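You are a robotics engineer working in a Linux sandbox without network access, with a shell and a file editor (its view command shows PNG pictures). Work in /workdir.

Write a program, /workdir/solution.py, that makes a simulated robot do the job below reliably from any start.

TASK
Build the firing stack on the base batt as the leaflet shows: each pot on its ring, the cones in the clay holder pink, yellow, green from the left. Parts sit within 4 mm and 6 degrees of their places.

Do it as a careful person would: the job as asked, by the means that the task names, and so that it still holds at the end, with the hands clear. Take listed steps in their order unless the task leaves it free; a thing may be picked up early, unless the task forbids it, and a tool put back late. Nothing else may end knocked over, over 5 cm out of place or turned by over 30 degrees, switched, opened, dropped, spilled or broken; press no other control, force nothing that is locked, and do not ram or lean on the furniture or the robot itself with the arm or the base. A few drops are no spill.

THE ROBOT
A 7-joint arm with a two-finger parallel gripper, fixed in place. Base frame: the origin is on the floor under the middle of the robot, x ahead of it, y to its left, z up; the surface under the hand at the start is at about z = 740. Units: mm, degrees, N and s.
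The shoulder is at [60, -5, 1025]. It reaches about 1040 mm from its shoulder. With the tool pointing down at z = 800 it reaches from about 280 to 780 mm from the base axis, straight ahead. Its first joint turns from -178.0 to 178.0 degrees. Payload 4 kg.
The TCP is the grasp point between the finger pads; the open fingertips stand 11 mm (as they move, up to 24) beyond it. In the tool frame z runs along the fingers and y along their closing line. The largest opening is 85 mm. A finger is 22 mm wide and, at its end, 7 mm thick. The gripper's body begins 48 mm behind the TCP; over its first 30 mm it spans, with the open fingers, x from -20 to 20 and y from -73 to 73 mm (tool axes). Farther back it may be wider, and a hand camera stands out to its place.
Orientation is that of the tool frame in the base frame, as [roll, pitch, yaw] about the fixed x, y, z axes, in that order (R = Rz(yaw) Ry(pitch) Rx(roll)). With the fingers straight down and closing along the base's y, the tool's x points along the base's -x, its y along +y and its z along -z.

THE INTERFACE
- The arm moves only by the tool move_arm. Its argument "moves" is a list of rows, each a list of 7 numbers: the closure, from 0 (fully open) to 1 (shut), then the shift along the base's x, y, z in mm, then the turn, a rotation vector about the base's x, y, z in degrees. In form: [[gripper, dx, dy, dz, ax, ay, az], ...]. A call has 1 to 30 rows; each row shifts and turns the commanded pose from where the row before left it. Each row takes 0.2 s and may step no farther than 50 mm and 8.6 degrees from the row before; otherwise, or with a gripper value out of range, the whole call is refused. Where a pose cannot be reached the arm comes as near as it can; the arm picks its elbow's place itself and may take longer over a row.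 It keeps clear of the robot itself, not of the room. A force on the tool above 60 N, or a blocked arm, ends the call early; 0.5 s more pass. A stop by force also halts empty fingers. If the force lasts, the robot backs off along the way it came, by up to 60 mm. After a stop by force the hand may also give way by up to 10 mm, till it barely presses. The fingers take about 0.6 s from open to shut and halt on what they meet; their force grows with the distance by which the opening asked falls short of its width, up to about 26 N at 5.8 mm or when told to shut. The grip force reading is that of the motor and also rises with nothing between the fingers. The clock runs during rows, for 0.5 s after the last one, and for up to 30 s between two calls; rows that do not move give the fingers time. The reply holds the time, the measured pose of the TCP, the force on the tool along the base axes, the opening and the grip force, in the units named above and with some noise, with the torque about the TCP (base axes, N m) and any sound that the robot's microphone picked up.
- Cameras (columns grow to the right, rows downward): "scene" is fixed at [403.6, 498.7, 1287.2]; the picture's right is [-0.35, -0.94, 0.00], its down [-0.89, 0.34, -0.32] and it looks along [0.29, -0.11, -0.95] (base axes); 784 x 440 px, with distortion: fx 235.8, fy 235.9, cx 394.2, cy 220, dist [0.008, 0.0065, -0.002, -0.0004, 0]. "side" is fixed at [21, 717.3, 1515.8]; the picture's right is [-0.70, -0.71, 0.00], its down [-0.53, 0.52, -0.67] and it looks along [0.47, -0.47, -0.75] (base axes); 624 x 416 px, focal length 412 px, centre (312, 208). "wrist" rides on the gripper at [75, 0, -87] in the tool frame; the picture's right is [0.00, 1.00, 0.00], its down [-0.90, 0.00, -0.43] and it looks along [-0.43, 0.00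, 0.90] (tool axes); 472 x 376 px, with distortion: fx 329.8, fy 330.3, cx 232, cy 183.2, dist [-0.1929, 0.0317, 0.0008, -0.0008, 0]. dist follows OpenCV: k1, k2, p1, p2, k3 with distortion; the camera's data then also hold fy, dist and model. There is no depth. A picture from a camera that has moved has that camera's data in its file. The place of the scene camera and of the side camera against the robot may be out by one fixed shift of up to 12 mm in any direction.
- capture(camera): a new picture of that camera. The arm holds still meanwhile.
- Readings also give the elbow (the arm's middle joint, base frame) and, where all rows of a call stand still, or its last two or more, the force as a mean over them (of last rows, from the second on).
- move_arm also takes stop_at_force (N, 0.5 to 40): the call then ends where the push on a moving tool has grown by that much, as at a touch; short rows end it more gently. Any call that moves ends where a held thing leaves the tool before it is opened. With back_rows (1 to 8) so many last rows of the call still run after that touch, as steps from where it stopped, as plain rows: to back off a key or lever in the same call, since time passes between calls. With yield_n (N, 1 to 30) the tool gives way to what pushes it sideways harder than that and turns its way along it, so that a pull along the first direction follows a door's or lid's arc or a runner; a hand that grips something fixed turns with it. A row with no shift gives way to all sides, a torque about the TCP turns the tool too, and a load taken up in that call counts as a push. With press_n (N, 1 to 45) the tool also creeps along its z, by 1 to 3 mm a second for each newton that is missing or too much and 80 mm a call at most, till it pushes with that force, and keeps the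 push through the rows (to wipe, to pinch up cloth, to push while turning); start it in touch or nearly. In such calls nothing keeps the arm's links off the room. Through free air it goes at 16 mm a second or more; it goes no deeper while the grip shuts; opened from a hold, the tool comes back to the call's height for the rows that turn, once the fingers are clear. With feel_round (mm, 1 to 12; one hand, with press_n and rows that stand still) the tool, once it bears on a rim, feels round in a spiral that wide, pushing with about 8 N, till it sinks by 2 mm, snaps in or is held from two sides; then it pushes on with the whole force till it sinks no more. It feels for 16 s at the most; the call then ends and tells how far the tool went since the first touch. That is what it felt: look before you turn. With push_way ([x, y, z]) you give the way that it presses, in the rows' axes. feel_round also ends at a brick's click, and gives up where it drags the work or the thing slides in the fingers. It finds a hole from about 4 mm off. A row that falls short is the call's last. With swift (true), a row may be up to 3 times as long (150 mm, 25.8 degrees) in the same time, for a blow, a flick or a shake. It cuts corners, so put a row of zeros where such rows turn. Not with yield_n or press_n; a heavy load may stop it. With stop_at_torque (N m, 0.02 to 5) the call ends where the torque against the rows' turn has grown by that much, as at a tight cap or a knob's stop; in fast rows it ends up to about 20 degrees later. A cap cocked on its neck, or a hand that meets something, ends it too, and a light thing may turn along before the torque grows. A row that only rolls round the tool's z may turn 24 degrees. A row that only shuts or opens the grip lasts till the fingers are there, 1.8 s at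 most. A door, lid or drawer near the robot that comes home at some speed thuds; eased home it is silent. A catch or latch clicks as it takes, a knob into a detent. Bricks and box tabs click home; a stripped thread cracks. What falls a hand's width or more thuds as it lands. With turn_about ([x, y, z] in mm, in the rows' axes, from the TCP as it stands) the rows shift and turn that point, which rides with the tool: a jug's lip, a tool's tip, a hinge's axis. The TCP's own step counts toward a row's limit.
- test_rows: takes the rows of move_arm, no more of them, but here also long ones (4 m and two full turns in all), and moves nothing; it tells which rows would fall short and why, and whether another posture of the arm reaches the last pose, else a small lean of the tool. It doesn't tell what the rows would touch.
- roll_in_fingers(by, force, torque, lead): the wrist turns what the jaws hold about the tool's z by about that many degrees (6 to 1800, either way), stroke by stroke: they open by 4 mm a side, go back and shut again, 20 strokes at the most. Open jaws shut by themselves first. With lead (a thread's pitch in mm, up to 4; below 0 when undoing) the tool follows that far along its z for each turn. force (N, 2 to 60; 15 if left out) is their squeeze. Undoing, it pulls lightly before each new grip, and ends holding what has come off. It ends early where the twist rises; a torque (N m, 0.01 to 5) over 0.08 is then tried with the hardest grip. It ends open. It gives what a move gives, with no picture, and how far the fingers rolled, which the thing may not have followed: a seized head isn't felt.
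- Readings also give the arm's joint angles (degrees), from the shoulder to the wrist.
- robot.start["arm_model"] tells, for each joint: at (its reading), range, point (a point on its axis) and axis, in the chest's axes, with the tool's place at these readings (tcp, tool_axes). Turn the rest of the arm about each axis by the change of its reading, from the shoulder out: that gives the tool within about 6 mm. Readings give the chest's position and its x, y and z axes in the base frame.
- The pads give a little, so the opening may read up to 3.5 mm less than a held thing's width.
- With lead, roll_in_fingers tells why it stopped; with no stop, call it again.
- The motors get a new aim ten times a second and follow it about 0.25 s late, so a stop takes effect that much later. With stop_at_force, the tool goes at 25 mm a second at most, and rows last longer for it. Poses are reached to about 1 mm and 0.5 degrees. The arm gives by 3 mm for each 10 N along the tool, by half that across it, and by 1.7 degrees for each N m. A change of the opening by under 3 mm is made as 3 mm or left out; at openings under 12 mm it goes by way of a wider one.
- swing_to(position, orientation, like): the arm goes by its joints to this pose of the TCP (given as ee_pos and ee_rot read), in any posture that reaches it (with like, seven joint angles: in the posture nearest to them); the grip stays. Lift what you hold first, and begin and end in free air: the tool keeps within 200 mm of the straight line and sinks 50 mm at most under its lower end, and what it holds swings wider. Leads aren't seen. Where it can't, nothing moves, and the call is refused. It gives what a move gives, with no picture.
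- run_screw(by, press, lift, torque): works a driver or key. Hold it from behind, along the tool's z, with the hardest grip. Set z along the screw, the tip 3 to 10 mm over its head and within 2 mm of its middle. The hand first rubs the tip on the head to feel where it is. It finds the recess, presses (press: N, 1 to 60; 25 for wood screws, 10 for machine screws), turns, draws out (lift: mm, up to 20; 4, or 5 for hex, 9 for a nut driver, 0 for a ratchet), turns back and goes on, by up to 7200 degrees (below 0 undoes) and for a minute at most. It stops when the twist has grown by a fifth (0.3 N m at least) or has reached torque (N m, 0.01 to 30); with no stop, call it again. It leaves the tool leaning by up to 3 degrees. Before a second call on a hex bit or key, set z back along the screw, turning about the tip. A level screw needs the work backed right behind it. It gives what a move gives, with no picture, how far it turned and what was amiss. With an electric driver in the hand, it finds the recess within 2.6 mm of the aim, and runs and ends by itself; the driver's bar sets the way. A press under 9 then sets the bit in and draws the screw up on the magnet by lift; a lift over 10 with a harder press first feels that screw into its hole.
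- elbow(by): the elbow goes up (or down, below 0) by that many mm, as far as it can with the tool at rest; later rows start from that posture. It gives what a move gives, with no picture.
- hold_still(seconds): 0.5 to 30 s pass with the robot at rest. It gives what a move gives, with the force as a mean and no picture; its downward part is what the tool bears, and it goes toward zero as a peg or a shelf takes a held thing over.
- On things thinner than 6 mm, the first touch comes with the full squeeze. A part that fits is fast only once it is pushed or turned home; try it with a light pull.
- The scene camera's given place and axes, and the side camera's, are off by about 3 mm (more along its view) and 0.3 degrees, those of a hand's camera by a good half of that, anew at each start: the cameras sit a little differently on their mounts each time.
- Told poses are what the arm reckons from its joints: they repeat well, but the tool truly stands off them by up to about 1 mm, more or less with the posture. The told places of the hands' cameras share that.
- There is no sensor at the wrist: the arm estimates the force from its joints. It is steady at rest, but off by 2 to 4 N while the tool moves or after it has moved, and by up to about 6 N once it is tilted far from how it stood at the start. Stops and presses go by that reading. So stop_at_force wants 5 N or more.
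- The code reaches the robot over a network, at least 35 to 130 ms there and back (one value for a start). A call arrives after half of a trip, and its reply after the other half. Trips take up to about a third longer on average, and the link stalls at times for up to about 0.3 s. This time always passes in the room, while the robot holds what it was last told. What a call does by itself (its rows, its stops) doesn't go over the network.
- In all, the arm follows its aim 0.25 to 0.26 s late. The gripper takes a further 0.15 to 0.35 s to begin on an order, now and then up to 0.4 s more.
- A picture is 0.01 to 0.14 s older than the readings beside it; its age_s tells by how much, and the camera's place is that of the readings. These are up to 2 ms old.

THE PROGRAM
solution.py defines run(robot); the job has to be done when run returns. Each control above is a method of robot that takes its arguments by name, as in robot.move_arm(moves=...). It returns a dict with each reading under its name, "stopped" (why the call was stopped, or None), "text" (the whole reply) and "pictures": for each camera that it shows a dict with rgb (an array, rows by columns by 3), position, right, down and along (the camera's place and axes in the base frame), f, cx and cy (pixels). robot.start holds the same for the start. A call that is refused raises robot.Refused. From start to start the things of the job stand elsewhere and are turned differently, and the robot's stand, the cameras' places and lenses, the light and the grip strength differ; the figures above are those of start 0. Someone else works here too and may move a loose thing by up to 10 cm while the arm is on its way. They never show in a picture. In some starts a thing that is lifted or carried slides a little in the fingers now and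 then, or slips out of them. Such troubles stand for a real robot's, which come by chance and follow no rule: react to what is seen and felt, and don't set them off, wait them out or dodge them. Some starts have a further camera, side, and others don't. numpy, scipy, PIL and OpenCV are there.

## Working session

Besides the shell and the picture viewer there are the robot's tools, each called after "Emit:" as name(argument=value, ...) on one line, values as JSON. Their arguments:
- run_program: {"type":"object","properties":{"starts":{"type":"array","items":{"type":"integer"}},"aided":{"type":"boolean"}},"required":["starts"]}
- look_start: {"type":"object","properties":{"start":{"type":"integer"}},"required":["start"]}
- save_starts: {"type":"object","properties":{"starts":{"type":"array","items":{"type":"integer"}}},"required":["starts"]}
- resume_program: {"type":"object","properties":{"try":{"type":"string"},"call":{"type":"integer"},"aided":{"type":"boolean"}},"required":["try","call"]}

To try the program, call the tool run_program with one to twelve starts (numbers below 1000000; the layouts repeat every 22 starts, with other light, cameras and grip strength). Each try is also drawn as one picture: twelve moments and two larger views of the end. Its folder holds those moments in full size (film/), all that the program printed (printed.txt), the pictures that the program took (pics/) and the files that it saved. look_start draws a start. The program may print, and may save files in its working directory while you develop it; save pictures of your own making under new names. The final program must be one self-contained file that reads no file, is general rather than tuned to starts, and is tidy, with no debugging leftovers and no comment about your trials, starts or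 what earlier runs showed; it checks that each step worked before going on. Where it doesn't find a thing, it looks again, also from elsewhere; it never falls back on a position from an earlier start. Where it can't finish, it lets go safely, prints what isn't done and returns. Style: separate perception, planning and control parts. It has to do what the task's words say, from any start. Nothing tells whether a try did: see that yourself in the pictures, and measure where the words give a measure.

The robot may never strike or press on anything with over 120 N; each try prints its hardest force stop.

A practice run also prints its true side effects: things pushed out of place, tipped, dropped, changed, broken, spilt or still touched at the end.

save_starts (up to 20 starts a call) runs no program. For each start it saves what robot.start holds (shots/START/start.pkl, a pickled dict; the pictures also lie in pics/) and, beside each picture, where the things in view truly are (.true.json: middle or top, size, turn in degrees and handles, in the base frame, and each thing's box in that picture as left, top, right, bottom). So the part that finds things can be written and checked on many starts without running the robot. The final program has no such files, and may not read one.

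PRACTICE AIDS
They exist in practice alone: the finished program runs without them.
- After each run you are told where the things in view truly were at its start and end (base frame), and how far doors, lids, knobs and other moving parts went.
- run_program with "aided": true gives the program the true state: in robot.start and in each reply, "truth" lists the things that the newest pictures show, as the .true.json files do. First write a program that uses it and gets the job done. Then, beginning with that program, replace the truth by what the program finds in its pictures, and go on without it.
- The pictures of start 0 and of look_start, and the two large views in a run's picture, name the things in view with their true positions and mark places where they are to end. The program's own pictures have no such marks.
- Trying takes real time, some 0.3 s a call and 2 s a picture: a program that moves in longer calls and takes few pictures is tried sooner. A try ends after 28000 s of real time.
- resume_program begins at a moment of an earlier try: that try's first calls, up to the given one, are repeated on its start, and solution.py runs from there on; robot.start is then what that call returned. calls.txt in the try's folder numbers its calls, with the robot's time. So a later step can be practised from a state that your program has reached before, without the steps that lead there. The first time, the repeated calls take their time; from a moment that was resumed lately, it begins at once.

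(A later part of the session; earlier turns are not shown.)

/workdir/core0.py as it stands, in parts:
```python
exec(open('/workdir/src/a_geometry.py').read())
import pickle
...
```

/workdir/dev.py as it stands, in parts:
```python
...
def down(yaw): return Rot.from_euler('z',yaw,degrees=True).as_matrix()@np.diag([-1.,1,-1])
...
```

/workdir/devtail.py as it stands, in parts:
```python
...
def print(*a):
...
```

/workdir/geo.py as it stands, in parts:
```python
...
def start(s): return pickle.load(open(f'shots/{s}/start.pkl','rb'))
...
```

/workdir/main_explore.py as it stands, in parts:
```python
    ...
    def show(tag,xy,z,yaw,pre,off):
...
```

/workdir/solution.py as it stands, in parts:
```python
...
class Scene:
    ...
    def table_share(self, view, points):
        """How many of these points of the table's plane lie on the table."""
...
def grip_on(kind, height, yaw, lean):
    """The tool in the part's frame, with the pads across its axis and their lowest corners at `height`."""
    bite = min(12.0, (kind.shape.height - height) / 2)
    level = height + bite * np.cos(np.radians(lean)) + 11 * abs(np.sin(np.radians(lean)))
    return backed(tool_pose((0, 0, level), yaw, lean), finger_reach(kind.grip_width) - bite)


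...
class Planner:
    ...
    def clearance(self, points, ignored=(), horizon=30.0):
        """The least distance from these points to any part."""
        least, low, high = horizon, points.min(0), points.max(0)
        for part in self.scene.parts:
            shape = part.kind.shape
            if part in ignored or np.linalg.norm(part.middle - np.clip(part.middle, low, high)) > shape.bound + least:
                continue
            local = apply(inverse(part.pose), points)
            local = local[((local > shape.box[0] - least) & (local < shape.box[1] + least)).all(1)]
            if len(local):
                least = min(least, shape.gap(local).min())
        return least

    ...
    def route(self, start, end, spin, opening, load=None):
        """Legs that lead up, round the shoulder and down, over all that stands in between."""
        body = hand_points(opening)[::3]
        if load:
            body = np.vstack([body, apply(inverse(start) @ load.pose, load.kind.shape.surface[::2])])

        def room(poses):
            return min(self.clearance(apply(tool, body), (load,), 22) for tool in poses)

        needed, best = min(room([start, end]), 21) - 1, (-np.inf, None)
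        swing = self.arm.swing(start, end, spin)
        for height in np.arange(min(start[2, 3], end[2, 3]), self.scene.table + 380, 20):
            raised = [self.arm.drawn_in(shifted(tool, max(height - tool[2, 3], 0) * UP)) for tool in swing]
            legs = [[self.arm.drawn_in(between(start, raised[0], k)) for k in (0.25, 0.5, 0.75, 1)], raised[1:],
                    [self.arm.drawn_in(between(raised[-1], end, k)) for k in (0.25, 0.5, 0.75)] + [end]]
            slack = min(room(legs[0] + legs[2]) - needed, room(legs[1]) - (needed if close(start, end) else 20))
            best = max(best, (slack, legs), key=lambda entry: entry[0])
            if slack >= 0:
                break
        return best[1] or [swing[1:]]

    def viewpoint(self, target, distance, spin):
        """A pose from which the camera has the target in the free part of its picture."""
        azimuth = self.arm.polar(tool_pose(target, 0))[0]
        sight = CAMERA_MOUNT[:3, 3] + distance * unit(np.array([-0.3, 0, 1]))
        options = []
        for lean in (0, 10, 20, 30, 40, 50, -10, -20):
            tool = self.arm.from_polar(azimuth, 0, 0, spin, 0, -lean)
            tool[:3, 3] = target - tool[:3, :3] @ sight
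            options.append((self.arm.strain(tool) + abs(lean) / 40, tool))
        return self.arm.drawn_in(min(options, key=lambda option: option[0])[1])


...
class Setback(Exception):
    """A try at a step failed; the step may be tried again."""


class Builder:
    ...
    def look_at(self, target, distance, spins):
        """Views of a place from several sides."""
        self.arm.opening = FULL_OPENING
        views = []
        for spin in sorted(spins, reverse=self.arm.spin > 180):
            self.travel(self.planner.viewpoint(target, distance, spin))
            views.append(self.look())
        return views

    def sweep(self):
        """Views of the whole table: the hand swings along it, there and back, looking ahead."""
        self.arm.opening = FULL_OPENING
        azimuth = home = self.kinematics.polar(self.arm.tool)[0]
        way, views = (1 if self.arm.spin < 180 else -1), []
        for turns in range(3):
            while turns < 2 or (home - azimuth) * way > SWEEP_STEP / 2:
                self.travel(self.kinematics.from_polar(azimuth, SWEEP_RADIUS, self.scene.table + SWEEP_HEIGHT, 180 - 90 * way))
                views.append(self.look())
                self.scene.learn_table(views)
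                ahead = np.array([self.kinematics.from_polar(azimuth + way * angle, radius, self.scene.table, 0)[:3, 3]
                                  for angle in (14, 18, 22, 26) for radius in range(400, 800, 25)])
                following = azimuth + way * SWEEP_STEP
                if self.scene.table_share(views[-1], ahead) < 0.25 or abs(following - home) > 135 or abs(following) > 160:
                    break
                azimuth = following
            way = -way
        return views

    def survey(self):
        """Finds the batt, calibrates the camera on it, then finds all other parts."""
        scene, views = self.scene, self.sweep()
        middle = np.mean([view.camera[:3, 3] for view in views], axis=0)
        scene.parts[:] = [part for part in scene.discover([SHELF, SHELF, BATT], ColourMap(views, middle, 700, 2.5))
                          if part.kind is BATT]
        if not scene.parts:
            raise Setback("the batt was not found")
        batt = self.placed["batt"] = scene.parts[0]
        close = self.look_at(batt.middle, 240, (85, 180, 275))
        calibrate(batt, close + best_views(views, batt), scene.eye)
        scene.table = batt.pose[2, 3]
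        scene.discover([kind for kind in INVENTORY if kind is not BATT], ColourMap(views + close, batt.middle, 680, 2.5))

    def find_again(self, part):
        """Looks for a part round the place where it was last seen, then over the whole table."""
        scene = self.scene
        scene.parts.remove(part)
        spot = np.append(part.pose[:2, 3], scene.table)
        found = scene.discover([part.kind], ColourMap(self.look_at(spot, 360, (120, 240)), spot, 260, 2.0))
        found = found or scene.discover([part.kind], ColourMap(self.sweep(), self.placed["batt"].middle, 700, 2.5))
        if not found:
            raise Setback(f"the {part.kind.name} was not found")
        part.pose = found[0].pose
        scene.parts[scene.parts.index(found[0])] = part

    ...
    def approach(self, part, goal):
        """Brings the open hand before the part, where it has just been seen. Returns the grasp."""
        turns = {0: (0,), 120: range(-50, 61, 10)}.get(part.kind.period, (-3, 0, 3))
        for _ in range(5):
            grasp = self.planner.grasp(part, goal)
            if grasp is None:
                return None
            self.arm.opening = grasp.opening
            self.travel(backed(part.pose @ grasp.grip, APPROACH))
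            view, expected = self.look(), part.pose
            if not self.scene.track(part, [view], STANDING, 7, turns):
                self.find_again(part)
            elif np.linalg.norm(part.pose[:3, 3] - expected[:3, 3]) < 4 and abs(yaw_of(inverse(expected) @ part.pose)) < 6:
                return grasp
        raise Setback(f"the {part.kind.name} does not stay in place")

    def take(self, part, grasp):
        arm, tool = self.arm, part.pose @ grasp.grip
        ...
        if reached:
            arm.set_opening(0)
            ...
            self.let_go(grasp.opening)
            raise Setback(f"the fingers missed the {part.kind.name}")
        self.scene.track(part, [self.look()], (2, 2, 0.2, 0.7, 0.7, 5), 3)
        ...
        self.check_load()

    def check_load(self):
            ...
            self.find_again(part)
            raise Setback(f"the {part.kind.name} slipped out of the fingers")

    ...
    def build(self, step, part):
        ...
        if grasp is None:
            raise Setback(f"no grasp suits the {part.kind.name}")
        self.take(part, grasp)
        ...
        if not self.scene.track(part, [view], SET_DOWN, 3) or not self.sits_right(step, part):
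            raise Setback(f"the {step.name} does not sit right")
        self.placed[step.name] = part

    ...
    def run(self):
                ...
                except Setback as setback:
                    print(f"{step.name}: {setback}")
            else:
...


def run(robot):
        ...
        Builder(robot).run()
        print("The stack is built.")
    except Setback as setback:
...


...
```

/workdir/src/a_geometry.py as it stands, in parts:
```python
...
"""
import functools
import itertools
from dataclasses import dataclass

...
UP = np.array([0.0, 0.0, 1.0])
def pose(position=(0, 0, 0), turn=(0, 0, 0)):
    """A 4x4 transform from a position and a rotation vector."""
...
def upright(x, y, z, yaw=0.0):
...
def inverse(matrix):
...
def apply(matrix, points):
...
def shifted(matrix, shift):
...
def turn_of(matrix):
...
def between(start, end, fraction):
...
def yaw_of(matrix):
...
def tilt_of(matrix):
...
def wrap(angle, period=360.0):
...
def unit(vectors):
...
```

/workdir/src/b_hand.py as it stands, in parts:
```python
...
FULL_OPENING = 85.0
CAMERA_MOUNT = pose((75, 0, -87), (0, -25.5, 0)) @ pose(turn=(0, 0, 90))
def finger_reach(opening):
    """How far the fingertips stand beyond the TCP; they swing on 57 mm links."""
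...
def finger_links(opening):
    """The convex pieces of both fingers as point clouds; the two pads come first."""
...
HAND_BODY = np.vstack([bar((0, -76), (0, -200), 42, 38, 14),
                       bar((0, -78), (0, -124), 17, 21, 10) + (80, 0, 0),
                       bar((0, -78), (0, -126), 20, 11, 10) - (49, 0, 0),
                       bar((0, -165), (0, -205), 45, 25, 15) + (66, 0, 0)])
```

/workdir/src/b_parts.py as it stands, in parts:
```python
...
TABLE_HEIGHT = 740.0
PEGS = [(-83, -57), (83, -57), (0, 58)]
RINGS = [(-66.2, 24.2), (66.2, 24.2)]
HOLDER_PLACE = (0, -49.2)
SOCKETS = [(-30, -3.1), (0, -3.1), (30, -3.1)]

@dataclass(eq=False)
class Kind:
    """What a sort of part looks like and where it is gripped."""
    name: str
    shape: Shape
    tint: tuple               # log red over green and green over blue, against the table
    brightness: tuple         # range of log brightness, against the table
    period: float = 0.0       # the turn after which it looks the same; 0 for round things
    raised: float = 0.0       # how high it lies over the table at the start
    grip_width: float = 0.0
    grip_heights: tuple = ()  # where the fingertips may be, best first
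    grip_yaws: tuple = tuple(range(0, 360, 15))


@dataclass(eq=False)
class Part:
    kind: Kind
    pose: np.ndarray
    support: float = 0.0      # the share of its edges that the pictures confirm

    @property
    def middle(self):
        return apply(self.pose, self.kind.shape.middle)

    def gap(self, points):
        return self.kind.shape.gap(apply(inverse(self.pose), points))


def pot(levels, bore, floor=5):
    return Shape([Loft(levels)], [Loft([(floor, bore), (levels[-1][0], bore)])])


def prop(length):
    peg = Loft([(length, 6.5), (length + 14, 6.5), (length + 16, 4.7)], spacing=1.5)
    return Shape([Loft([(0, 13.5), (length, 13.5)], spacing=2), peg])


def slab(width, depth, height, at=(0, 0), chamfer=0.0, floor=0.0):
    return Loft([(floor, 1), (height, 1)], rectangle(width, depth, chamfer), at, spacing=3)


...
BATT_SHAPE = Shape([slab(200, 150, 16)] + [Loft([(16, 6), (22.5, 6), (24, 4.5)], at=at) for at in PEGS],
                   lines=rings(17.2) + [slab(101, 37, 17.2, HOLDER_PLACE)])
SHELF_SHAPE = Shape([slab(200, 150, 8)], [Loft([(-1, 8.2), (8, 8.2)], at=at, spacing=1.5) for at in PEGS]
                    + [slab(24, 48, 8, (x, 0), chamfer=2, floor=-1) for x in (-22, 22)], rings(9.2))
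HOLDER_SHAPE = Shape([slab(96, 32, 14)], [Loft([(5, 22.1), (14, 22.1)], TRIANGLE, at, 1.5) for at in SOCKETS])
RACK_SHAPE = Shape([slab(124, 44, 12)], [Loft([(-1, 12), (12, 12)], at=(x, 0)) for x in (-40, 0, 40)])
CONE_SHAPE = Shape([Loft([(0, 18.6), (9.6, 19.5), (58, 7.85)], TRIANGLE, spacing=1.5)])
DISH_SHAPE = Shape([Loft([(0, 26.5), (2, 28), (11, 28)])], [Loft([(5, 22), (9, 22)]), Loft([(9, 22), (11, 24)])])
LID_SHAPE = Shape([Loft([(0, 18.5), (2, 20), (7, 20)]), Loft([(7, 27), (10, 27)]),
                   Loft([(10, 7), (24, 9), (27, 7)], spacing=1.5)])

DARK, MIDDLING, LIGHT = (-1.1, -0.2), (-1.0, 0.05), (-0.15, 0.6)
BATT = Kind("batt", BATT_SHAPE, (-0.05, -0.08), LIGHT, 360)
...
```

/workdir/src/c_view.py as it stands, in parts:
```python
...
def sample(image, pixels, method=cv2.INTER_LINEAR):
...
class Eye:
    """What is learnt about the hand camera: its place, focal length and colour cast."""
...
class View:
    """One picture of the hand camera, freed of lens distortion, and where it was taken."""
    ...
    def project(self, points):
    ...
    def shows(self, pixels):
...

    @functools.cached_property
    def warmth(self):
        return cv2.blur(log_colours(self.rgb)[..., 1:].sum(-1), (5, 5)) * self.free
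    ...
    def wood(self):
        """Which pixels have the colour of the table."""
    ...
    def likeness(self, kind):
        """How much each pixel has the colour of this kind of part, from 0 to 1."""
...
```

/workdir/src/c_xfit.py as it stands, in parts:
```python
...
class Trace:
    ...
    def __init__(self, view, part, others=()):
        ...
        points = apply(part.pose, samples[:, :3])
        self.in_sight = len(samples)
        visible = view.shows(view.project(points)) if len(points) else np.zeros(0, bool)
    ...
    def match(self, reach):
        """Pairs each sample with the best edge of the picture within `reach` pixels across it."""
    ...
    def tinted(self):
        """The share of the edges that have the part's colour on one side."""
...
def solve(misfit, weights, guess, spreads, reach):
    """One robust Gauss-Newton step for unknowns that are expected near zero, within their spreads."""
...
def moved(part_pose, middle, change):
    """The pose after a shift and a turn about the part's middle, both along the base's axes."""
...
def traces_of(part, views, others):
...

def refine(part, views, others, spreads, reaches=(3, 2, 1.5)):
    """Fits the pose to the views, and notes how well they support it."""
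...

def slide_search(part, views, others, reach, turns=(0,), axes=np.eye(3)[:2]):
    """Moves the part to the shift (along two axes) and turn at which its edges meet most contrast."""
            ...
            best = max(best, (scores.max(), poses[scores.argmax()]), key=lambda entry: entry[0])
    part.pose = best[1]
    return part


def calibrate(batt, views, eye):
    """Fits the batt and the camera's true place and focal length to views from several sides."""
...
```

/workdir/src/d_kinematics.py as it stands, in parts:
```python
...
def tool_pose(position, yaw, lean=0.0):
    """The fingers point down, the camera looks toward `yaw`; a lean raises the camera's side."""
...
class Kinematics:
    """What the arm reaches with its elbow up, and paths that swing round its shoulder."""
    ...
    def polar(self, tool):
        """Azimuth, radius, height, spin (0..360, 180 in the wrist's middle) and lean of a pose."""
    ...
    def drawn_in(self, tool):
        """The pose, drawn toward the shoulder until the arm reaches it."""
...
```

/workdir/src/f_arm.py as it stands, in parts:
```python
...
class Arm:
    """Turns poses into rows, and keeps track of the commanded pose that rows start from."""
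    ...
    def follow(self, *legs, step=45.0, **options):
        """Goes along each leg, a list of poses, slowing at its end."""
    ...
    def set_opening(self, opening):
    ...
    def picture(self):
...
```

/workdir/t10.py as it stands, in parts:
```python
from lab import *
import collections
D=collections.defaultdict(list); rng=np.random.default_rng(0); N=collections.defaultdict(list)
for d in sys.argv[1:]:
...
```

```bash
cd /workdir && cp -r src src_v1 && python3 - <<'EOF'
s=open('src/b_parts.py').read()
a=s.index('@dataclass(eq=False)\nclass Kind'); b=s.index('def pot(')
s=s[:a]+'''@dataclass(eq=False)
class Kind:
    """What a sort of part looks like and where it is gripped."""
    name: str
    shape: Shape
    tint: tuple               # log red over green and green over blue, against the table
    brightness: tuple         # range of log brightness, against the table
    period: int = 0           # the turn after which it looks the same; 0 for round things
    raised: float = 0.0       # how high its stand holds it over the table
    grip_width: float = 0.0
    grip_heights: tuple = ()  # where the fingertips may be, best first
    grip_yaws: tuple = tuple(range(0, 360, 15))
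    tip: float = 0.0          # by how much it tips over when it falls on its side

    @property
    def on_side(self):
        """Its pose when it lies on a level top, with its middle over the origin."""
        tipped = pose(turn=(self.tip, 0, 0)) @ pose(-self.shape.middle)
        return shifted(tipped, -apply(tipped, self.shape.surface)[:, 2].min() * UP)

    def twins(self, place):
        """The poses in which it fills the same place."""
        return [place @ upright(0, 0, 0, turn) for turn in range(0, 360, self.period or 15)]

    def nearest_twin(self, place, actual):
        turn = yaw_of(inverse(place) @ actual)
        return place @ upright(0, 0, 0, turn - wrap(turn, self.period) if self.period else turn)


@dataclass(eq=False)
class Part:
    kind: Kind
    pose: np.ndarray

    @property
    def middle(self):
        return apply(self.pose, self.kind.shape.middle)

    @property
    def surface(self):
        return apply(self.pose, self.kind.shape.surface)

    @property
    def fallen(self):
        return tilt_of(self.pose) > 45

    def gap(self, points):
        return self.kind.shape.gap(apply(inverse(self.pose), points))


'''+s[b:]
a=s.index('DARK, MIDDLING')
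s=s[:a]+'''JAR_SHAPE = pot([(0, 22), (4.5, 26), (42, 26)], 22)
VASE_SHAPE = pot([(0, 18), (12.3, 25), (42, 25), (54.7, 13.5), (66, 15)], 10.9)
BOWL_SHAPE = pot([(0, 16), (6, 17.5), (14.4, 26), (36, 28)], 24.1, floor=8)
CUP_SHAPE = pot([(0, 17.6), (5, 21), (38.7, 23)], 18.9)

DARK, MIDDLING, LIGHT = (-1.1, -0.2), (-1.0, 0.05), (-0.15, 0.6)
BATT = Kind("batt", BATT_SHAPE, (-0.05, -0.08), LIGHT, period=360)
RACK = Kind("cone rack", RACK_SHAPE, (0.13, 0.15), MIDDLING, period=180)
SHELF = Kind("shelf", SHELF_SHAPE, (-0.05, -0.08), LIGHT, period=360, raised=18,
             grip_width=20, grip_heights=(-3,), grip_yaws=(90, 270))
HOLDER = Kind("cone holder", HOLDER_SHAPE, (0.43, 0.1), MIDDLING, period=360,
              grip_width=32, grip_heights=(3,), grip_yaws=(0, 180))
CONES = [Kind(name + " cone", CONE_SHAPE, tint, MIDDLING, period=120,
              grip_width=17, grip_heights=(22, 30), grip_yaws=tuple(range(30, 360, 60)), tip=94)
         for name, tint in (("pink", (0.37, -0.25)), ("yellow", (0.06, 0.7)), ("green", (-0.53, 0.07)))]
JAR = Kind("jar", JAR_SHAPE, (-0.4, -0.4), MIDDLING, grip_width=52, grip_heights=(12, 22, 30), tip=90)
LID = Kind("lid", LID_SHAPE, (-0.54, -0.48), MIDDLING, grip_width=18, grip_heights=(13,))
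VASE = Kind("vase", VASE_SHAPE, (-0.42, 0.02), MIDDLING, grip_width=50, grip_heights=(22, 30), tip=90)
BOWL = Kind("bowl", BOWL_SHAPE, (0.4, -0.02), MIDDLING, grip_width=56, grip_heights=(15, 22), tip=85)
CUP = Kind("cup", CUP_SHAPE, (0.06, 0.42), MIDDLING, grip_width=46, grip_heights=(12, 20, 28), tip=87)
DISH = Kind("dish", DISH_SHAPE, (-0.08, -0.15), LIGHT, grip_width=56, grip_heights=(3,))
TALL_PROP = Kind("tall prop", prop(78), (0.13, 0.05), DARK, grip_width=27, grip_heights=(50, 60), tip=90)
SHORT_PROP = Kind("short prop", prop(50), (-0.09, -0.17), DARK, grip_width=27, grip_heights=(24, 34), tip=90)

LOOSE_THINGS = [SHELF, SHELF, HOLDER, RACK, LID, JAR, VASE, BOWL, CUP, DISH,
                *[TALL_PROP] * 3, *[SHORT_PROP] * 3, *CONES]


@dataclass(eq=False)
class Step:
    """One part of the leaflet and its place in the frame of an earlier part."""
    name: str
    kind: Kind
    base: str
    place: tuple
    entry: float = 0.0  # how far it sinks onto a peg or into a socket
    follow: float = 0.5  # how much of its base's error it takes over

    @property
    def on_batt(self):
        """Its place in the batt's frame."""
        return sum((step.on_batt for step in STEPS if step.name == self.base), np.array(self.place, float))


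CORNERS = ("left", "right", "back")
STEPS = [
    Step("holder", HOLDER, "batt", (*HOLDER_PLACE, 16)),
    *[Step(kind.name, kind, "holder", (*socket, 5), 9, follow=1) for kind, socket in zip(CONES, SOCKETS)],
    Step("jar", JAR, "batt", (*RINGS[0], 16)),
    Step("vase", VASE, "batt", (*RINGS[1], 16)),
    Step("lid", LID, "jar", (0, 0, 35), 7),
    *[Step(corner + " tall prop", TALL_PROP, "batt", (*peg, 16), 8) for corner, peg in zip(CORNERS, PEGS)],
    Step("lower shelf", SHELF, "batt", (0, 0, 94), 16),
    Step("dish", DISH, "lower shelf", (*RINGS[0], 8)),
    Step("cup", CUP, "lower shelf", (*RINGS[1], 8)),
    Step("bowl", BOWL, "dish", (0, 0, 5), 6),
    *[Step(corner + " short prop", SHORT_PROP, corner + " tall prop", (0, 0, 86), 8) for corner in CORNERS],
    Step("top shelf", SHELF, "batt", (0, 0, 152), 16),
]
'''
s=s.replace('''(27, 7)], spacing=1.5)])

JAR_SHAPE''','''(27, 7)], spacing=1.5)])
JAR_SHAPE''')
open('src/b_parts.py','w').write(s)

s=open('src/c_xfit.py').read()
a=s.index('def refine('); b=s.index('def slide_search(')
s=s[:a]+'''def refine(group, views, others, spreads, reaches=(3, 2, 1.5)):
    """Fits parts that move as one to the views. Returns the share of their edges that the views confirm."""
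    origins, middle = {part: part.pose for part in group}, group[0].middle
    change, support = np.zeros(6), 0.0
    for reach in reaches:
        traces = [trace.match(reach) for part in group for trace in traces_of(part, views, others)]
        if not traces:
            return 0.0
        cameras = [inverse(trace.view.camera) for trace in traces]
        weights = np.concatenate([trace.weights for trace in traces])

        def misfit(x):
            motion = moved(np.eye(4), middle, x)
            return np.concatenate([trace.misfit(camera @ motion @ origins[trace.part])
                                   for trace, camera in zip(traces, cameras)])

        change, errors = solve(misfit, weights, change, np.array(spreads, float), reach)
        support = float(np.mean(weights * np.exp(-errors ** 2)))
        for part in group:
            part.pose = moved(origins[part], middle, change)
    return support


'''+s[b:]
s=s.replace('''    part.pose = best[1]
    return part
''','''    part.pose = best[1]
''').replace("self.in_sight = len(samples)","self.whole = len(samples)")
open('src/c_xfit.py','w').write(s)
EOF
cat > src/c_yfind.py <<'EOF'
# ======================================================================================
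# Perception: finding and following parts
# ======================================================================================

# How far a fit may shift (x, y, z) and turn (about x, y, z) a part, as standard deviations.
RESTING = (10, 10, 0.3, 0.1, 0.1, 10)
ASKEW = (10, 10, 6, 8, 8, 10)
SETTLED = (1.5, 1.5, 0.3, 0.1, 0.1, 1.5)
GRIPPED = (2, 2, 0.2, 0.7, 0.7, 5)
IN_HAND = (1, 1, 0.6, 1.5, 1.5, 3)
SLID = (4, 4, 4, 6, 6, 6)
SET_DOWN = (3, 3, 1.5, 1, 1, 5)

# The share of a part's edges that a picture shows where the part is, and where it is not.
CONFIRMED, GONE = 0.33, 0.22


def section(shape, attitude, height, ticks):
    """Which cells of a level grid lie inside the shape at this height."""
    cells = np.stack(np.meshgrid(ticks, ticks, [height]), -1)[:, :, 0]
    return shape.gap(apply(inverse(attitude), cells)) < 0


class ColourMap:
    """Pictures laid over a level grid, to find where a colour fills a part's volume."""

    def __init__(self, views, table, middle, reach, cell):
        self.views, self.cell = views, cell
        self.corner, self.size = np.array(middle[:2]) - reach, int(2 * reach / cell)
        self.bare = self.depth(self.layer([view.wood for view in views], table) > 0.5)
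        self.on_table = self.depth(self.depth(self.bare < 10) < 140) > 115

    def depth(self, cells):
        """How far inside the marked area each cell lies."""
        return cv2.distanceTransform(cells.astype(np.uint8), cv2.DIST_L2, 3) * self.cell

    def layer(self, images, height):
        """The mean, over each cell, of what the images show at this height."""
        total, count = np.zeros((2, self.size, self.size), np.float32)
        grid = np.array([[self.cell, 0, self.corner[0]], [0, self.cell, self.corner[1]], [0, 0, height], [0, 0, 1]])
        flags = cv2.INTER_LINEAR | cv2.WARP_INVERSE_MAP
        for view, image in zip(self.views, images):
            mapping = view.lens @ inverse(view.camera)[:3] @ grid
            total += cv2.warpPerspective(image * view.free, mapping, total.shape, flags=flags)
            count += cv2.warpPerspective(view.free, mapping, total.shape, flags=flags)
        return total / (count + 0.01)

    def bare_spots(self, radius):
        """The middles of patches of bare table."""
        return self.corner + np.argwhere(self.bare[::10, ::10] > radius)[:, ::-1] * 10 * self.cell

    def candidates(self, kind, attitude, floor, period, count):
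        """The likeliest poses, with their scores, of a part that rests in this attitude at this height."""
        shape = kind.shape
        surface = apply(attitude, shape.surface)
        half = int((np.linalg.norm(surface[:, :2], axis=1).max() + 12) / self.cell)
        ticks = np.arange(-half, half + 1) * self.cell
        heights = np.arange(surface[:, 2].max() - 0.5, surface[:, 2].min(), -2.0)
        areas = np.array([section(shape, attitude, height, ticks).sum() for height in heights])
        heights = heights[np.argmax(areas > 0.3 * areas.max())::9][:3]
        images = [view.likeness(kind) for view in self.views]
        layers = [self.layer(images, floor + height) for height in heights]
        yaws = np.arange(0, period, np.clip(500 / half / self.cell, 4, 30)) if period else np.zeros(1)
        best, best_yaw = np.zeros((2, self.size, self.size), np.float32)
        for yaw in yaws:
            sections = [section(shape, upright(0, 0, 0, yaw) @ attitude, height, ticks) for height in heights]
            distance = self.depth(~sections[0])
            surround = (distance > 4) & (distance < 12)
            score = np.mean([cv2.filter2D(layer, -1, inside / np.float32(max(inside.sum(), 1)))
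                             for layer, inside in zip(layers, sections)], axis=0)
            score -= cv2.filter2D(layers[0], -1, surround / np.float32(surround.sum()))
            best_yaw[score > best] = yaw
            best = np.maximum(best, score * self.on_table)
        for _ in range(count):
            row, column = np.unravel_index(best.argmax(), best.shape)
            if best[row, column] > 0.08:
                x, y = self.corner + np.array([column, row]) * self.cell
                yield float(best[row, column]), upright(x, y, floor, best_yaw[row, column]) @ attitude
            cv2.circle(best, (int(column), int(row)), int(max(0.7 * shape.radius, 16) / self.cell), 0, -1)


def best_views(views, part, count=4):
    """The views that show most of a part from nearest by."""
    points = part.surface[::7]
    worth = [view.shows(view.project(points)).mean() ** 2 / np.linalg.norm(view.camera[:3, 3] - part.middle)
             for view in views]
    return [views[i] for i in np.argsort(worth)[::-1][:count] if worth[i] > 0.25 * max(worth)]


def overlap(part, other):
    """Whether a part would lie in another, or in its stand."""
    points = part.surface[::3]
    return np.mean(other.gap(np.vstack([points, points + other.kind.raised * UP])) < -3) > 0.03


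class Scene:
    """The table, the parts that have been found on it, and where they are."""

    def __init__(self):
        self.eye = Eye(CAMERA_MOUNT)
        self.table = TABLE_HEIGHT
        self.parts = []
        self.bare_spots = []

    def learn_table(self, views):
        """Takes the table's colour from views that show much of it."""
        warmth = max(np.percentile(view.warmth[view.free > 0], 80) for view in views)
        self.eye.table_warmth = float(np.clip(warmth, 0.28, 0.55))

    def colour_map(self, views, middle, reach=700):
        return ColourMap(views, self.table, middle, reach, 2.5 if reach > 400 else 2.0)

    def lacking(self):
        kinds = list(LOOSE_THINGS)
        for part in self.parts:
            if part.kind in kinds:
                kinds.remove(part.kind)
        return kinds

    def has_room(self, part):
        return not any(overlap(part, other) for other in self.parts)

    def guesses(self, kind, colours, count, floor, fallen=False):
        """Parts that may be there, each with a measure of how well colour and edges agree."""
        period = 180 if fallen else {120: 0, 360: 180}.get(kind.period, kind.period)
        turns = {0: [0], 120: range(0, 120, 15), 180: [-3, 0, 3], 360: [-3, 0, 3, 177, 180, 183]}[kind.period]
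        attitude, turns = (kind.on_side, [*range(-10, 11, 5), *range(170, 191, 5)]) if fallen else (np.eye(4), turns)
        for colour, guess in colours.candidates(kind, attitude, floor, period, count):
            part = Part(kind, guess)
            views = best_views(colours.views, part)
            if views and self.has_room(part):
                slide_search(part, views, self.parts, 4 + kind.shape.radius / 15 + 6 * fallen, turns)
                yield colour, refine([part], views, self.parts, RESTING), part

    def discover(self, kinds, colours):
        """Adds one upright part for each of these kinds that the pictures show."""
        for kind in dict.fromkeys(kinds):
            wanted = kinds.count(kind)
            guesses = self.guesses(kind, colours, wanted + 4, self.table + kind.raised)
            for colour, support, part in sorted(guesses, key=lambda guess: -guess[0] * guess[1]):
                if wanted and colour * support > 0.12 and self.has_room(part):
                    self.parts.append(part)
                    wanted -= 1

    def search(self, kind, colours):
        """Poses, best first, for a part that may stand or lie on the table or on a plate."""
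        floors = [(self.table + height, None) for height in {0.0, kind.raised}]
        floors += [(plate.pose[2, 3] + plate.kind.shape.solids[0].z[-1], plate)
                   for plate in self.parts if plate.kind in (BATT, SHELF)]
        found = []
        for (floor, plate), fallen in itertools.product(floors, {False, bool(kind.tip)}):
            for colour, support, part in self.guesses(kind, colours, 3, floor, fallen):
                borne = plate is None or plate.gap(np.append(part.middle[:2], floor)) < 13
                if borne and colour * support > 0.05:
                    found.append((np.sqrt(colour) * support, part.pose))
        return [guess for _, guess in sorted(found, key=lambda entry: -entry[0])]

    def track(self, part, views, spreads, reach=0.0, turns=(0,), axes=np.eye(3)[:2]):
        """Follows a part from where it was last known; it stays there unless the views confirm the fit."""
        others = [other for other in self.parts if other is not part]
        best = Part(part.kind, part.pose)
        support = refine([best], views, others, spreads)
        if reach:
            searched = Part(part.kind, part.pose)
            slide_search(searched, views, others, reach, turns, axes)
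            rival = refine([searched], views, others, spreads)
            if rival > support + 0.02:
                best, support = searched, rival
        if support > CONFIRMED:
            part.pose = best.pose
        return support

    def track_together(self, group, views):
        """Follows parts that move as one. Returns False if the views show that they are not there."""
        if sum(len(trace) for part in group for trace in traces_of(part, views, self.parts)) < 150:
            return True
        before = [part.pose for part in group]
        support = refine(group, views, self.parts, SETTLED, (5, 3, 2, 1.5))
        if support < CONFIRMED:
            for part, earlier in zip(group, before):
                part.pose = earlier
        return support > GONE

    def has_colour(self, part, views):
        return any(trace.tinted() > 0.25 for trace in traces_of(part, views, self.parts))

    def plain_views(self, part, views):
        """The views that show nearly all of a part from near by."""
        near = [view for view in views if np.linalg.norm(part.middle - view.camera[:3, 3]) < 340]
        return [trace.view for trace in traces_of(part, near, self.parts) if len(trace) > max(30, 0.7 * trace.whole)]

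    def is_gone(self, part, view):
        """Whether the view should show the part plainly, and does not."""
        return bool(self.plain_views(part, [view])) and self.track(part, [view], RESTING, 4) < GONE
EOF
cat > src/e_planner.py <<'EOF'
# ======================================================================================
# Planning: grasps, routes and viewpoints
# ======================================================================================

APPROACH = 65.0       # how far before a grasp the hand stops to look
LIFT = 28.0           # how far a part goes straight up or down over its place
RELEASE_PLAY = 9.0    # by how much the fingers open to let go
LEANS = (0, 12, 22, 32, 42)
SIDE_LEANS = (45, 38, 52, 60, 75, 90)


def hand_points(opening):
    return np.vstack([*finger_links(round(opening)), HAND_BODY])


def backed(tool, distance):
    return shifted(tool, -distance * tool[:3, 2])


def grip_on(kind, height, yaw, lean):
    """The tool in the part's frame, with the pads across its axis and their lowest corners at `height`."""
    bite = min(12.0, (kind.shape.height - height) / 2)
    level = height + bite * np.cos(np.radians(lean)) + 11 * abs(np.sin(np.radians(lean)))
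    return backed(tool_pose((0, 0, level), yaw, lean), finger_reach(kind.grip_width) - bite)


def grips_on(part, table):
    """Grips on a part, each with a cost for its style, and all with the fingertips off the ground."""
    kind = part.kind
    if part.fallen:
        ground = part.surface[:, 2].min() + (0.6 if kind in CONES else 2.5)
        options = [(0.4 * rank + abs(lean - 45) / 30, tool_pose((0, 0, share * kind.shape.height), yaw, side * lean))
                   for rank, share in enumerate((0.55, 0.4, 0.7)) for lean in SIDE_LEANS
                   for yaw, side in ((90, 1), (270, -1))]
    else:
        ground = table + 1.5
        options = [(0.8 * rank + (lean / 25) ** 2, grip_on(kind, height, yaw, lean))
                   for rank, height in enumerate(kind.grip_heights) for lean in LEANS for yaw in kind.grip_yaws]
    pad = finger_links(round(kind.grip_width))[0]
    for style, grip in sorted(options, key=lambda option: option[0]):
        tool = part.pose @ grip
        if tool[2, 2] < -0.4:
            yield style, backed(grip, max(ground - apply(tool, pad)[:, 2].min(), 0) / -tool[2, 2])


@dataclass
class Grasp:
    """The tool's pose in the part's frame, the opening on the way in, and where the part is set down."""
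    grip: np.ndarray
    opening: float
    goal: np.ndarray
    cost: float
    stopover: bool = False


class Planner:
    def __init__(self, kinematics, scene):
        self.arm, self.scene = kinematics, scene
        self.failed = []  # poses of the tool that did not work out

    def clearance(self, points, ignored=(), horizon=30.0):
        """The least distance from these points to any part."""
        least, low, high = horizon, points.min(0), points.max(0)
        for part in self.scene.parts:
            shape = part.kind.shape
            if part in ignored or np.linalg.norm(part.middle - np.clip(part.middle, low, high)) > shape.bound + least:
                continue
            local = apply(inverse(part.pose), points)
            local = local[((local > shape.box[0] - least) & (local < shape.box[1] + least)).all(1)]
            if len(local):
                least = min(least, shape.gap(local).min())
        return least

    def hand_cost(self, part, place, grip, opening, rise):
        """Zero where the hand easily comes, sees and goes; infinite where it cannot reach or would touch."""
        tool, shape = place @ grip, part.kind.shape
        strain = max(self.arm.strain(at) for at in (tool, shifted(tool, rise * UP), backed(tool, APPROACH)))
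        hand = apply(tool, hand_points(opening))
        if strain == np.inf or hand[:, 2].min() < self.scene.table + 0.4:
            return np.inf
        way = np.vstack([hand - tool[:3, 2] * back for back in (0, 12, 30, APPROACH)])
        room = min(self.clearance(way, (part,)), 4 * (hand[:, 2].min() - self.scene.table) + 1.5)
        if room < 1.5 or shape.gap(apply(inverse(place), way)).min() < 0.8:
            return np.inf
        middle = apply(place, shape.middle)
        sights = np.vstack([np.linspace(apply(backed(tool, back), CAMERA_MOUNT[:3, 3]), middle, 30)[:-3]
                            for back in (0, APPROACH)])
        blind = self.clearance(sights, (part,), 5) < 2
        failures = sum(np.linalg.norm(tool[:3, 3] - other[:3, 3]) < 15
                       and np.linalg.norm(turn_of(tool @ inverse(other))) < 20 for other in self.failed)
        return strain + (max(12 - room, 0) / 5) ** 2 + self.overhang(hand, middle, shape) + 3 * blind + 4 * failures

    def overhang(self, hand, middle, shape):
        """A cost for reaching out beyond a far part, where the leaflet leans."""
        outward = (middle - self.arm.shoulder) * (1, 1, 0)
        beyond = ((hand - middle) @ unit(outward) - 0.58 * (hand[:, 2] - self.scene.table)).max() - shape.radius
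        return (max(beyond - 10, 0) / 15) ** 2 if np.linalg.norm(outward) > 600 else 0.0

    def grasp(self, part, goals):
        """The best grasp by which the part can be both taken and set down at one of the goals, or None."""
        kind, best, places = part.kind, Grasp(None, 0, None, np.inf), {}
        openings = [min(kind.grip_width + play, FULL_OPENING) for play in ((10,) if kind is SHELF else (22, 11))]
        for style, grip in grips_on(part, self.scene.table):
            if style >= best.cost:
                break
            pick, opening = min((self.hand_cost(part, part.pose, grip, opening, LIFT) + 0.7 * rank, opening)
                                for rank, opening in enumerate(openings))
            spin = self.arm.polar(part.pose @ grip)[3]
            for goal in goals if style + pick < best.cost else ():
                key = tuple((goal @ grip).round(2).flat)
                if key not in places:
                    places[key] = (self.hand_cost(part, goal, grip, kind.grip_width + RELEASE_PLAY, 2 * LIFT),
                                   self.arm.polar(goal @ grip)[3])
                place, final_spin = places[key]
                cost = style + pick + place + abs(spin - final_spin) / 400 + abs(spin - 180) / 600
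                if cost < best.cost:
                    best = Grasp(grip, opening, goal, cost)
        return best if best.cost < np.inf else None

    def free_spots(self, part):
        """A few places on the bare table, well apart, where a part can be set aside; nearest first."""
        spots = [np.append(spot, self.scene.table) for spot in self.scene.bare_spots
                 if 420 < np.linalg.norm(spot - self.arm.shoulder[:2]) < 700]
        chosen = []
        for spot in sorted(spots, key=lambda spot: np.linalg.norm(spot - part.middle)):
            apart = all(np.linalg.norm(spot - other) > 70 for other in chosen)
            if apart and self.clearance(np.linspace(spot, spot + 30 * UP, 5), (part,), 60) >= 60:
                chosen.append(spot)
        return chosen[:5]

    def stopover(self, part, attitude, onward):
        """The best grasp that sets the part aside in this attitude, so that it can go on to `onward(spot)`."""
        options = []
        for spot in self.free_spots(part):
            rests = [upright(*spot, yaw) @ attitude for yaw in range(0, 360, 15)]
            alike = not part.kind.period and tilt_of(attitude) < 1
            following = [self.grasp(Part(part.kind, rest), onward(spot)) for rest in rests[:1 if alike else None]]
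            costs = np.resize([grasp.cost if grasp else np.inf for grasp in following], len(rests))
            grasp = self.grasp(part, [rest for rest, cost in zip(rests, costs) if cost < costs.min() + 1.5])
            if grasp:
                options.append(replace(grasp, cost=grasp.cost + costs.min(), stopover=True))
                if options[-1].cost < 12:
                    break
        return min(options, key=lambda option: option.cost, default=None)

    def next_move(self, part, goal):
        """The grasp that brings a part to its goal; failing that, one that stands it up or turns it aside."""
        goals = part.kind.twins(goal)
        grasp = None if part.fallen else self.grasp(part, goals)
        if not grasp and part.kind is not SHELF:
            grasp = self.stopover(part, np.eye(4), lambda spot: goals)
        if not grasp and part.fallen:
            grasp = self.stopover(part, part.kind.on_side, lambda spot: [upright(*spot, yaw) for yaw in range(0, 360, 30)])
        return grasp

    def route(self, start, end, spin, opening, load=None):
        """Legs that lead up, round the shoulder and down, over all that stands in between."""
        body = hand_points(opening)[::3]
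        if load:
            body = np.vstack([body, apply(inverse(start), load.surface[::2])])

        def room(poses):
            clouds = [apply(tool, body) for tool in poses]
            return min(min(self.clearance(cloud, (load,), 22), cloud[:, 2].min() - self.scene.table) for cloud in clouds)

        needed, best = min(room([start, end]), 21) - 1, (-np.inf, None)
        needed_across = needed if np.linalg.norm(start[:2, 3] - end[:2, 3]) < 25 else 20
        swing = self.arm.swing(start, end, spin)
        for height in np.arange(min(start[2, 3], end[2, 3]), self.scene.table + 380, 20):
            raised = [self.arm.drawn_in(shifted(tool, max(height - tool[2, 3], 0) * UP)) for tool in swing]
            legs = [[self.arm.drawn_in(between(start, raised[0], k)) for k in (0.25, 0.5, 0.75, 1)], raised[1:],
                    [self.arm.drawn_in(between(raised[-1], end, k)) for k in (0.25, 0.5, 0.75)] + [end]]
            slack = min(room(legs[0] + legs[2]) - needed, room(legs[1]) - needed_across)
            best = max(best, (slack, legs), key=lambda entry: entry[0])
            if slack >= 0:
                break
        return best[1] or [[start], swing[1:]]

    def viewpoint(self, target, distance, spin, tilt=0.0):
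        """A pose from which the camera has the target in the free part of its picture."""
        azimuth = self.arm.polar(tool_pose(target, 0))[0]
        sight = CAMERA_MOUNT[:3, 3] + distance * unit(np.array([-0.3, 0, 1]))
        options = []
        for lean in (0, 10, 20, 30, 40, 50, -10, -20):
            tool = self.arm.from_polar(azimuth, 0, 0, spin, 0, -lean) @ pose(turn=(0, -tilt, 0))
            tool[:3, 3] = target - tool[:3, :3] @ sight
            while self.clearance(apply(tool, hand_points(FULL_OPENING))) < 25:
                tool = shifted(tool, 10 * UP)
            options.append((self.arm.strain(tool) + abs(lean) / 40, tool))
        return self.arm.drawn_in(min(options, key=lambda option: option[0])[1])
EOF
sed -i 's/from dataclasses import dataclass/from dataclasses import dataclass, replace/' src/a_geometry.py
cat > src/g_builder.py <<'EOF'
# ======================================================================================
# Control: looking round
# ======================================================================================

SWEEP_RADII, SWEEP_HEIGHT, SWEEP_STEP = (540.0, 600.0, 470.0), 350.0, 22.0


class Setback(Exception):
    """A try at a step failed; the step may be tried again."""


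class Scout:
    """Moves the hand about, and keeps the scene up to date with its camera."""

    def __init__(self, robot):
        self.arm = Arm(robot)
        self.kinematics = Kinematics(robot.start)
        self.scene = Scene()
        self.planner = Planner(self.kinematics, self.scene)
        self.sweep_radii = itertools.cycle(SWEEP_RADII)
        self.middle = None

    def travel(self, tool, opening, load=None):
        """Goes to a pose over whatever stands in between. Returns whether the arm got there."""
        arm = self.arm
        for _ in range(2):
            legs = self.planner.route(arm.aim, tool, arm.spin, max(opening, arm.width), load)
            if opening > max(arm.opening, arm.width) + 3:
                arm.follow(legs.pop(0))
            arm.opening = opening
            if arm.follow(*legs):
                return True
            if arm.reading["stopped"]:
                break
        return False

    def look(self):
        return View(self.arm.picture(), self.arm.tool, self.arm.width, self.scene.eye)

    def look_at(self, target, distance, spins, tilt=0.0):
        """Views of a place from several sides."""
        views = []
        for spin in sorted(spins, reverse=self.arm.spin > 180):
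            self.travel(self.planner.viewpoint(target, distance, spin, tilt), FULL_OPENING)
            views.append(self.look())
        return views

    def sweep(self):
        """Views of the whole table: the hand swings along it, there and back, looking ahead."""
        from_polar, table, radius = self.kinematics.from_polar, self.scene.table, next(self.sweep_radii)
        azimuth = home = self.kinematics.polar(self.arm.tool if self.middle is None else tool_pose(self.middle, 0))[0]
        way, views = (1 if self.arm.spin < 180 else -1), []
        for turns in range(3):
            while turns < 2 or (home - azimuth) * way > SWEEP_STEP / 2:
                self.travel(from_polar(azimuth, radius, table + SWEEP_HEIGHT, 180 - 90 * way), FULL_OPENING)
                views.append(self.look())
                if self.middle is None:
                    self.scene.learn_table(views)
                ahead = np.array([from_polar(azimuth + way * angle, far, table, 0)[:3, 3]
                                  for angle in (14, 18, 22, 26) for far in range(400, 800, 25)])
                following = azimuth + way * SWEEP_STEP
                if views[-1].table_share(ahead) < 0.25 or abs(following - home) > 135 or abs(following) > 160:
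                    break
                azimuth = following
            way = -way
        return views

    def find_batt(self):
        """Returns the batt and the views of the table in which it was found."""
        scene = self.scene
        for _ in SWEEP_RADII:
            views = self.sweep()
            scene.discover([SHELF, SHELF, BATT], scene.colour_map(views, np.mean([v.tool[:3, 3] for v in views], 0)))
            scene.parts = [part for part in scene.parts if part.kind is BATT]
            for batt in scene.parts:
                close = self.look_at(batt.middle, 240, (85, 180, 275))
                if scene.track(batt, close, RESTING, 5) > GONE:
                    calibrate(batt, close + best_views(views, batt), scene.eye)
                    return batt, views + close
            scene.parts = []
        raise Setback("the batt was not found")

    def survey(self):
        """Finds the batt, on which the camera is calibrated, and all other parts. Returns the batt."""
        scene = self.scene
        batt, views = self.find_batt()
        scene.table, self.middle = batt.pose[2, 3], batt.middle
        colours = scene.colour_map(views, self.middle)
        scene.bare_spots = colours.bare_spots(45)
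        scene.discover(scene.lacking(), colours)
        if scene.lacking():
            scene.discover(scene.lacking(), scene.colour_map(self.sweep(), self.middle))
        return batt

    def verify(self, part, guess):
        """Takes a close look at a pose that a lost part may have. Returns whether it is there."""
        scene, part.pose = self.scene, guess
        scene.parts.append(part)
        views = self.look_at(part.middle, 190 + part.kind.shape.bound, (120, 240))
        support = scene.track(part, views, RESTING, 6, range(-10, 11, 5))
        level, askew = part.pose, scene.track(part, views, ASKEW)
        if askew < support + 0.08:
            part.pose = level
        if max(support, askew) > CONFIRMED and scene.has_colour(part, views):
            return True
        scene.parts.remove(part)
        return False

    def find_again(self, part):
        """Looks for a part round where it was last known, then over the whole table. Returns whether it was found."""
        scene, last = self.scene, part.pose
        if part in scene.parts:
            scene.parts.remove(part)
        spot = np.append(last[:2, 3], scene.table)
        for survey in (lambda: scene.colour_map(self.look_at(spot, 370, (110, 180, 250)), spot, 280),
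                       lambda: scene.colour_map(self.sweep(), self.middle)):
            if any(self.verify(part, guess) for guess in scene.search(part.kind, survey())[:2]):
                return True
        part.pose = last
        return False


# ======================================================================================
# Control: handling one part
# ======================================================================================

TOUCH = 6.0  # N
NUDGES = [(0, 0), (0, 0), (0.9, 0), (-0.9, 0), (0, 0.9), (0, -0.9)]


class Handler:
    """Takes parts and sets them down, and knows what the fingers hold."""

    def __init__(self, scout):
        self.scout, self.arm, self.scene, self.planner = scout, scout.arm, scout.scene, scout.planner
        self.load, self.grip, self.taken_from = None, None, None

    def approach(self, part, goal, neighbours):
        """Brings the open hand before the part, where it has just been seen. Returns the grasp."""
        scout, scene = self.scout, self.scene
        for _ in range(5):
            if part not in scene.parts and not scout.find_again(part):
                raise Setback(f"the {part.kind.name} was not found")
            grasp, expected = self.planner.next_move(part, goal), part.pose
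            if grasp is None:
                scene.parts.remove(part)
                raise Setback(f"no grasp suits the {part.kind.name}")
            if not scout.travel(backed(expected @ grasp.grip, APPROACH), grasp.opening):
                self.planner.failed.append(expected @ grasp.grip)
                continue
            view = scout.look()
            turns = range(-50, 61, 10) if part.kind in CONES and not part.fallen else (-3, 0, 3)
            if scene.track(part, [view], RESTING, 7, turns) < CONFIRMED or not scene.has_colour(part, [view]):
                self.planner.failed.append(expected @ grasp.grip)
                scene.parts.remove(part)
                continue
            gone = [other for other in neighbours if other in scene.parts and scene.is_gone(other, view)]
            for other in gone:
                scout.find_again(other)
            if not gone and agrees(part.kind, part.pose, expected, 4, 6):
                return grasp
        raise Setback(f"the {part.kind.name} does not stay in place")

    def take(self, part, grasp):
        """Reaches for the part, looks whether it is still there, grips it and lifts it."""
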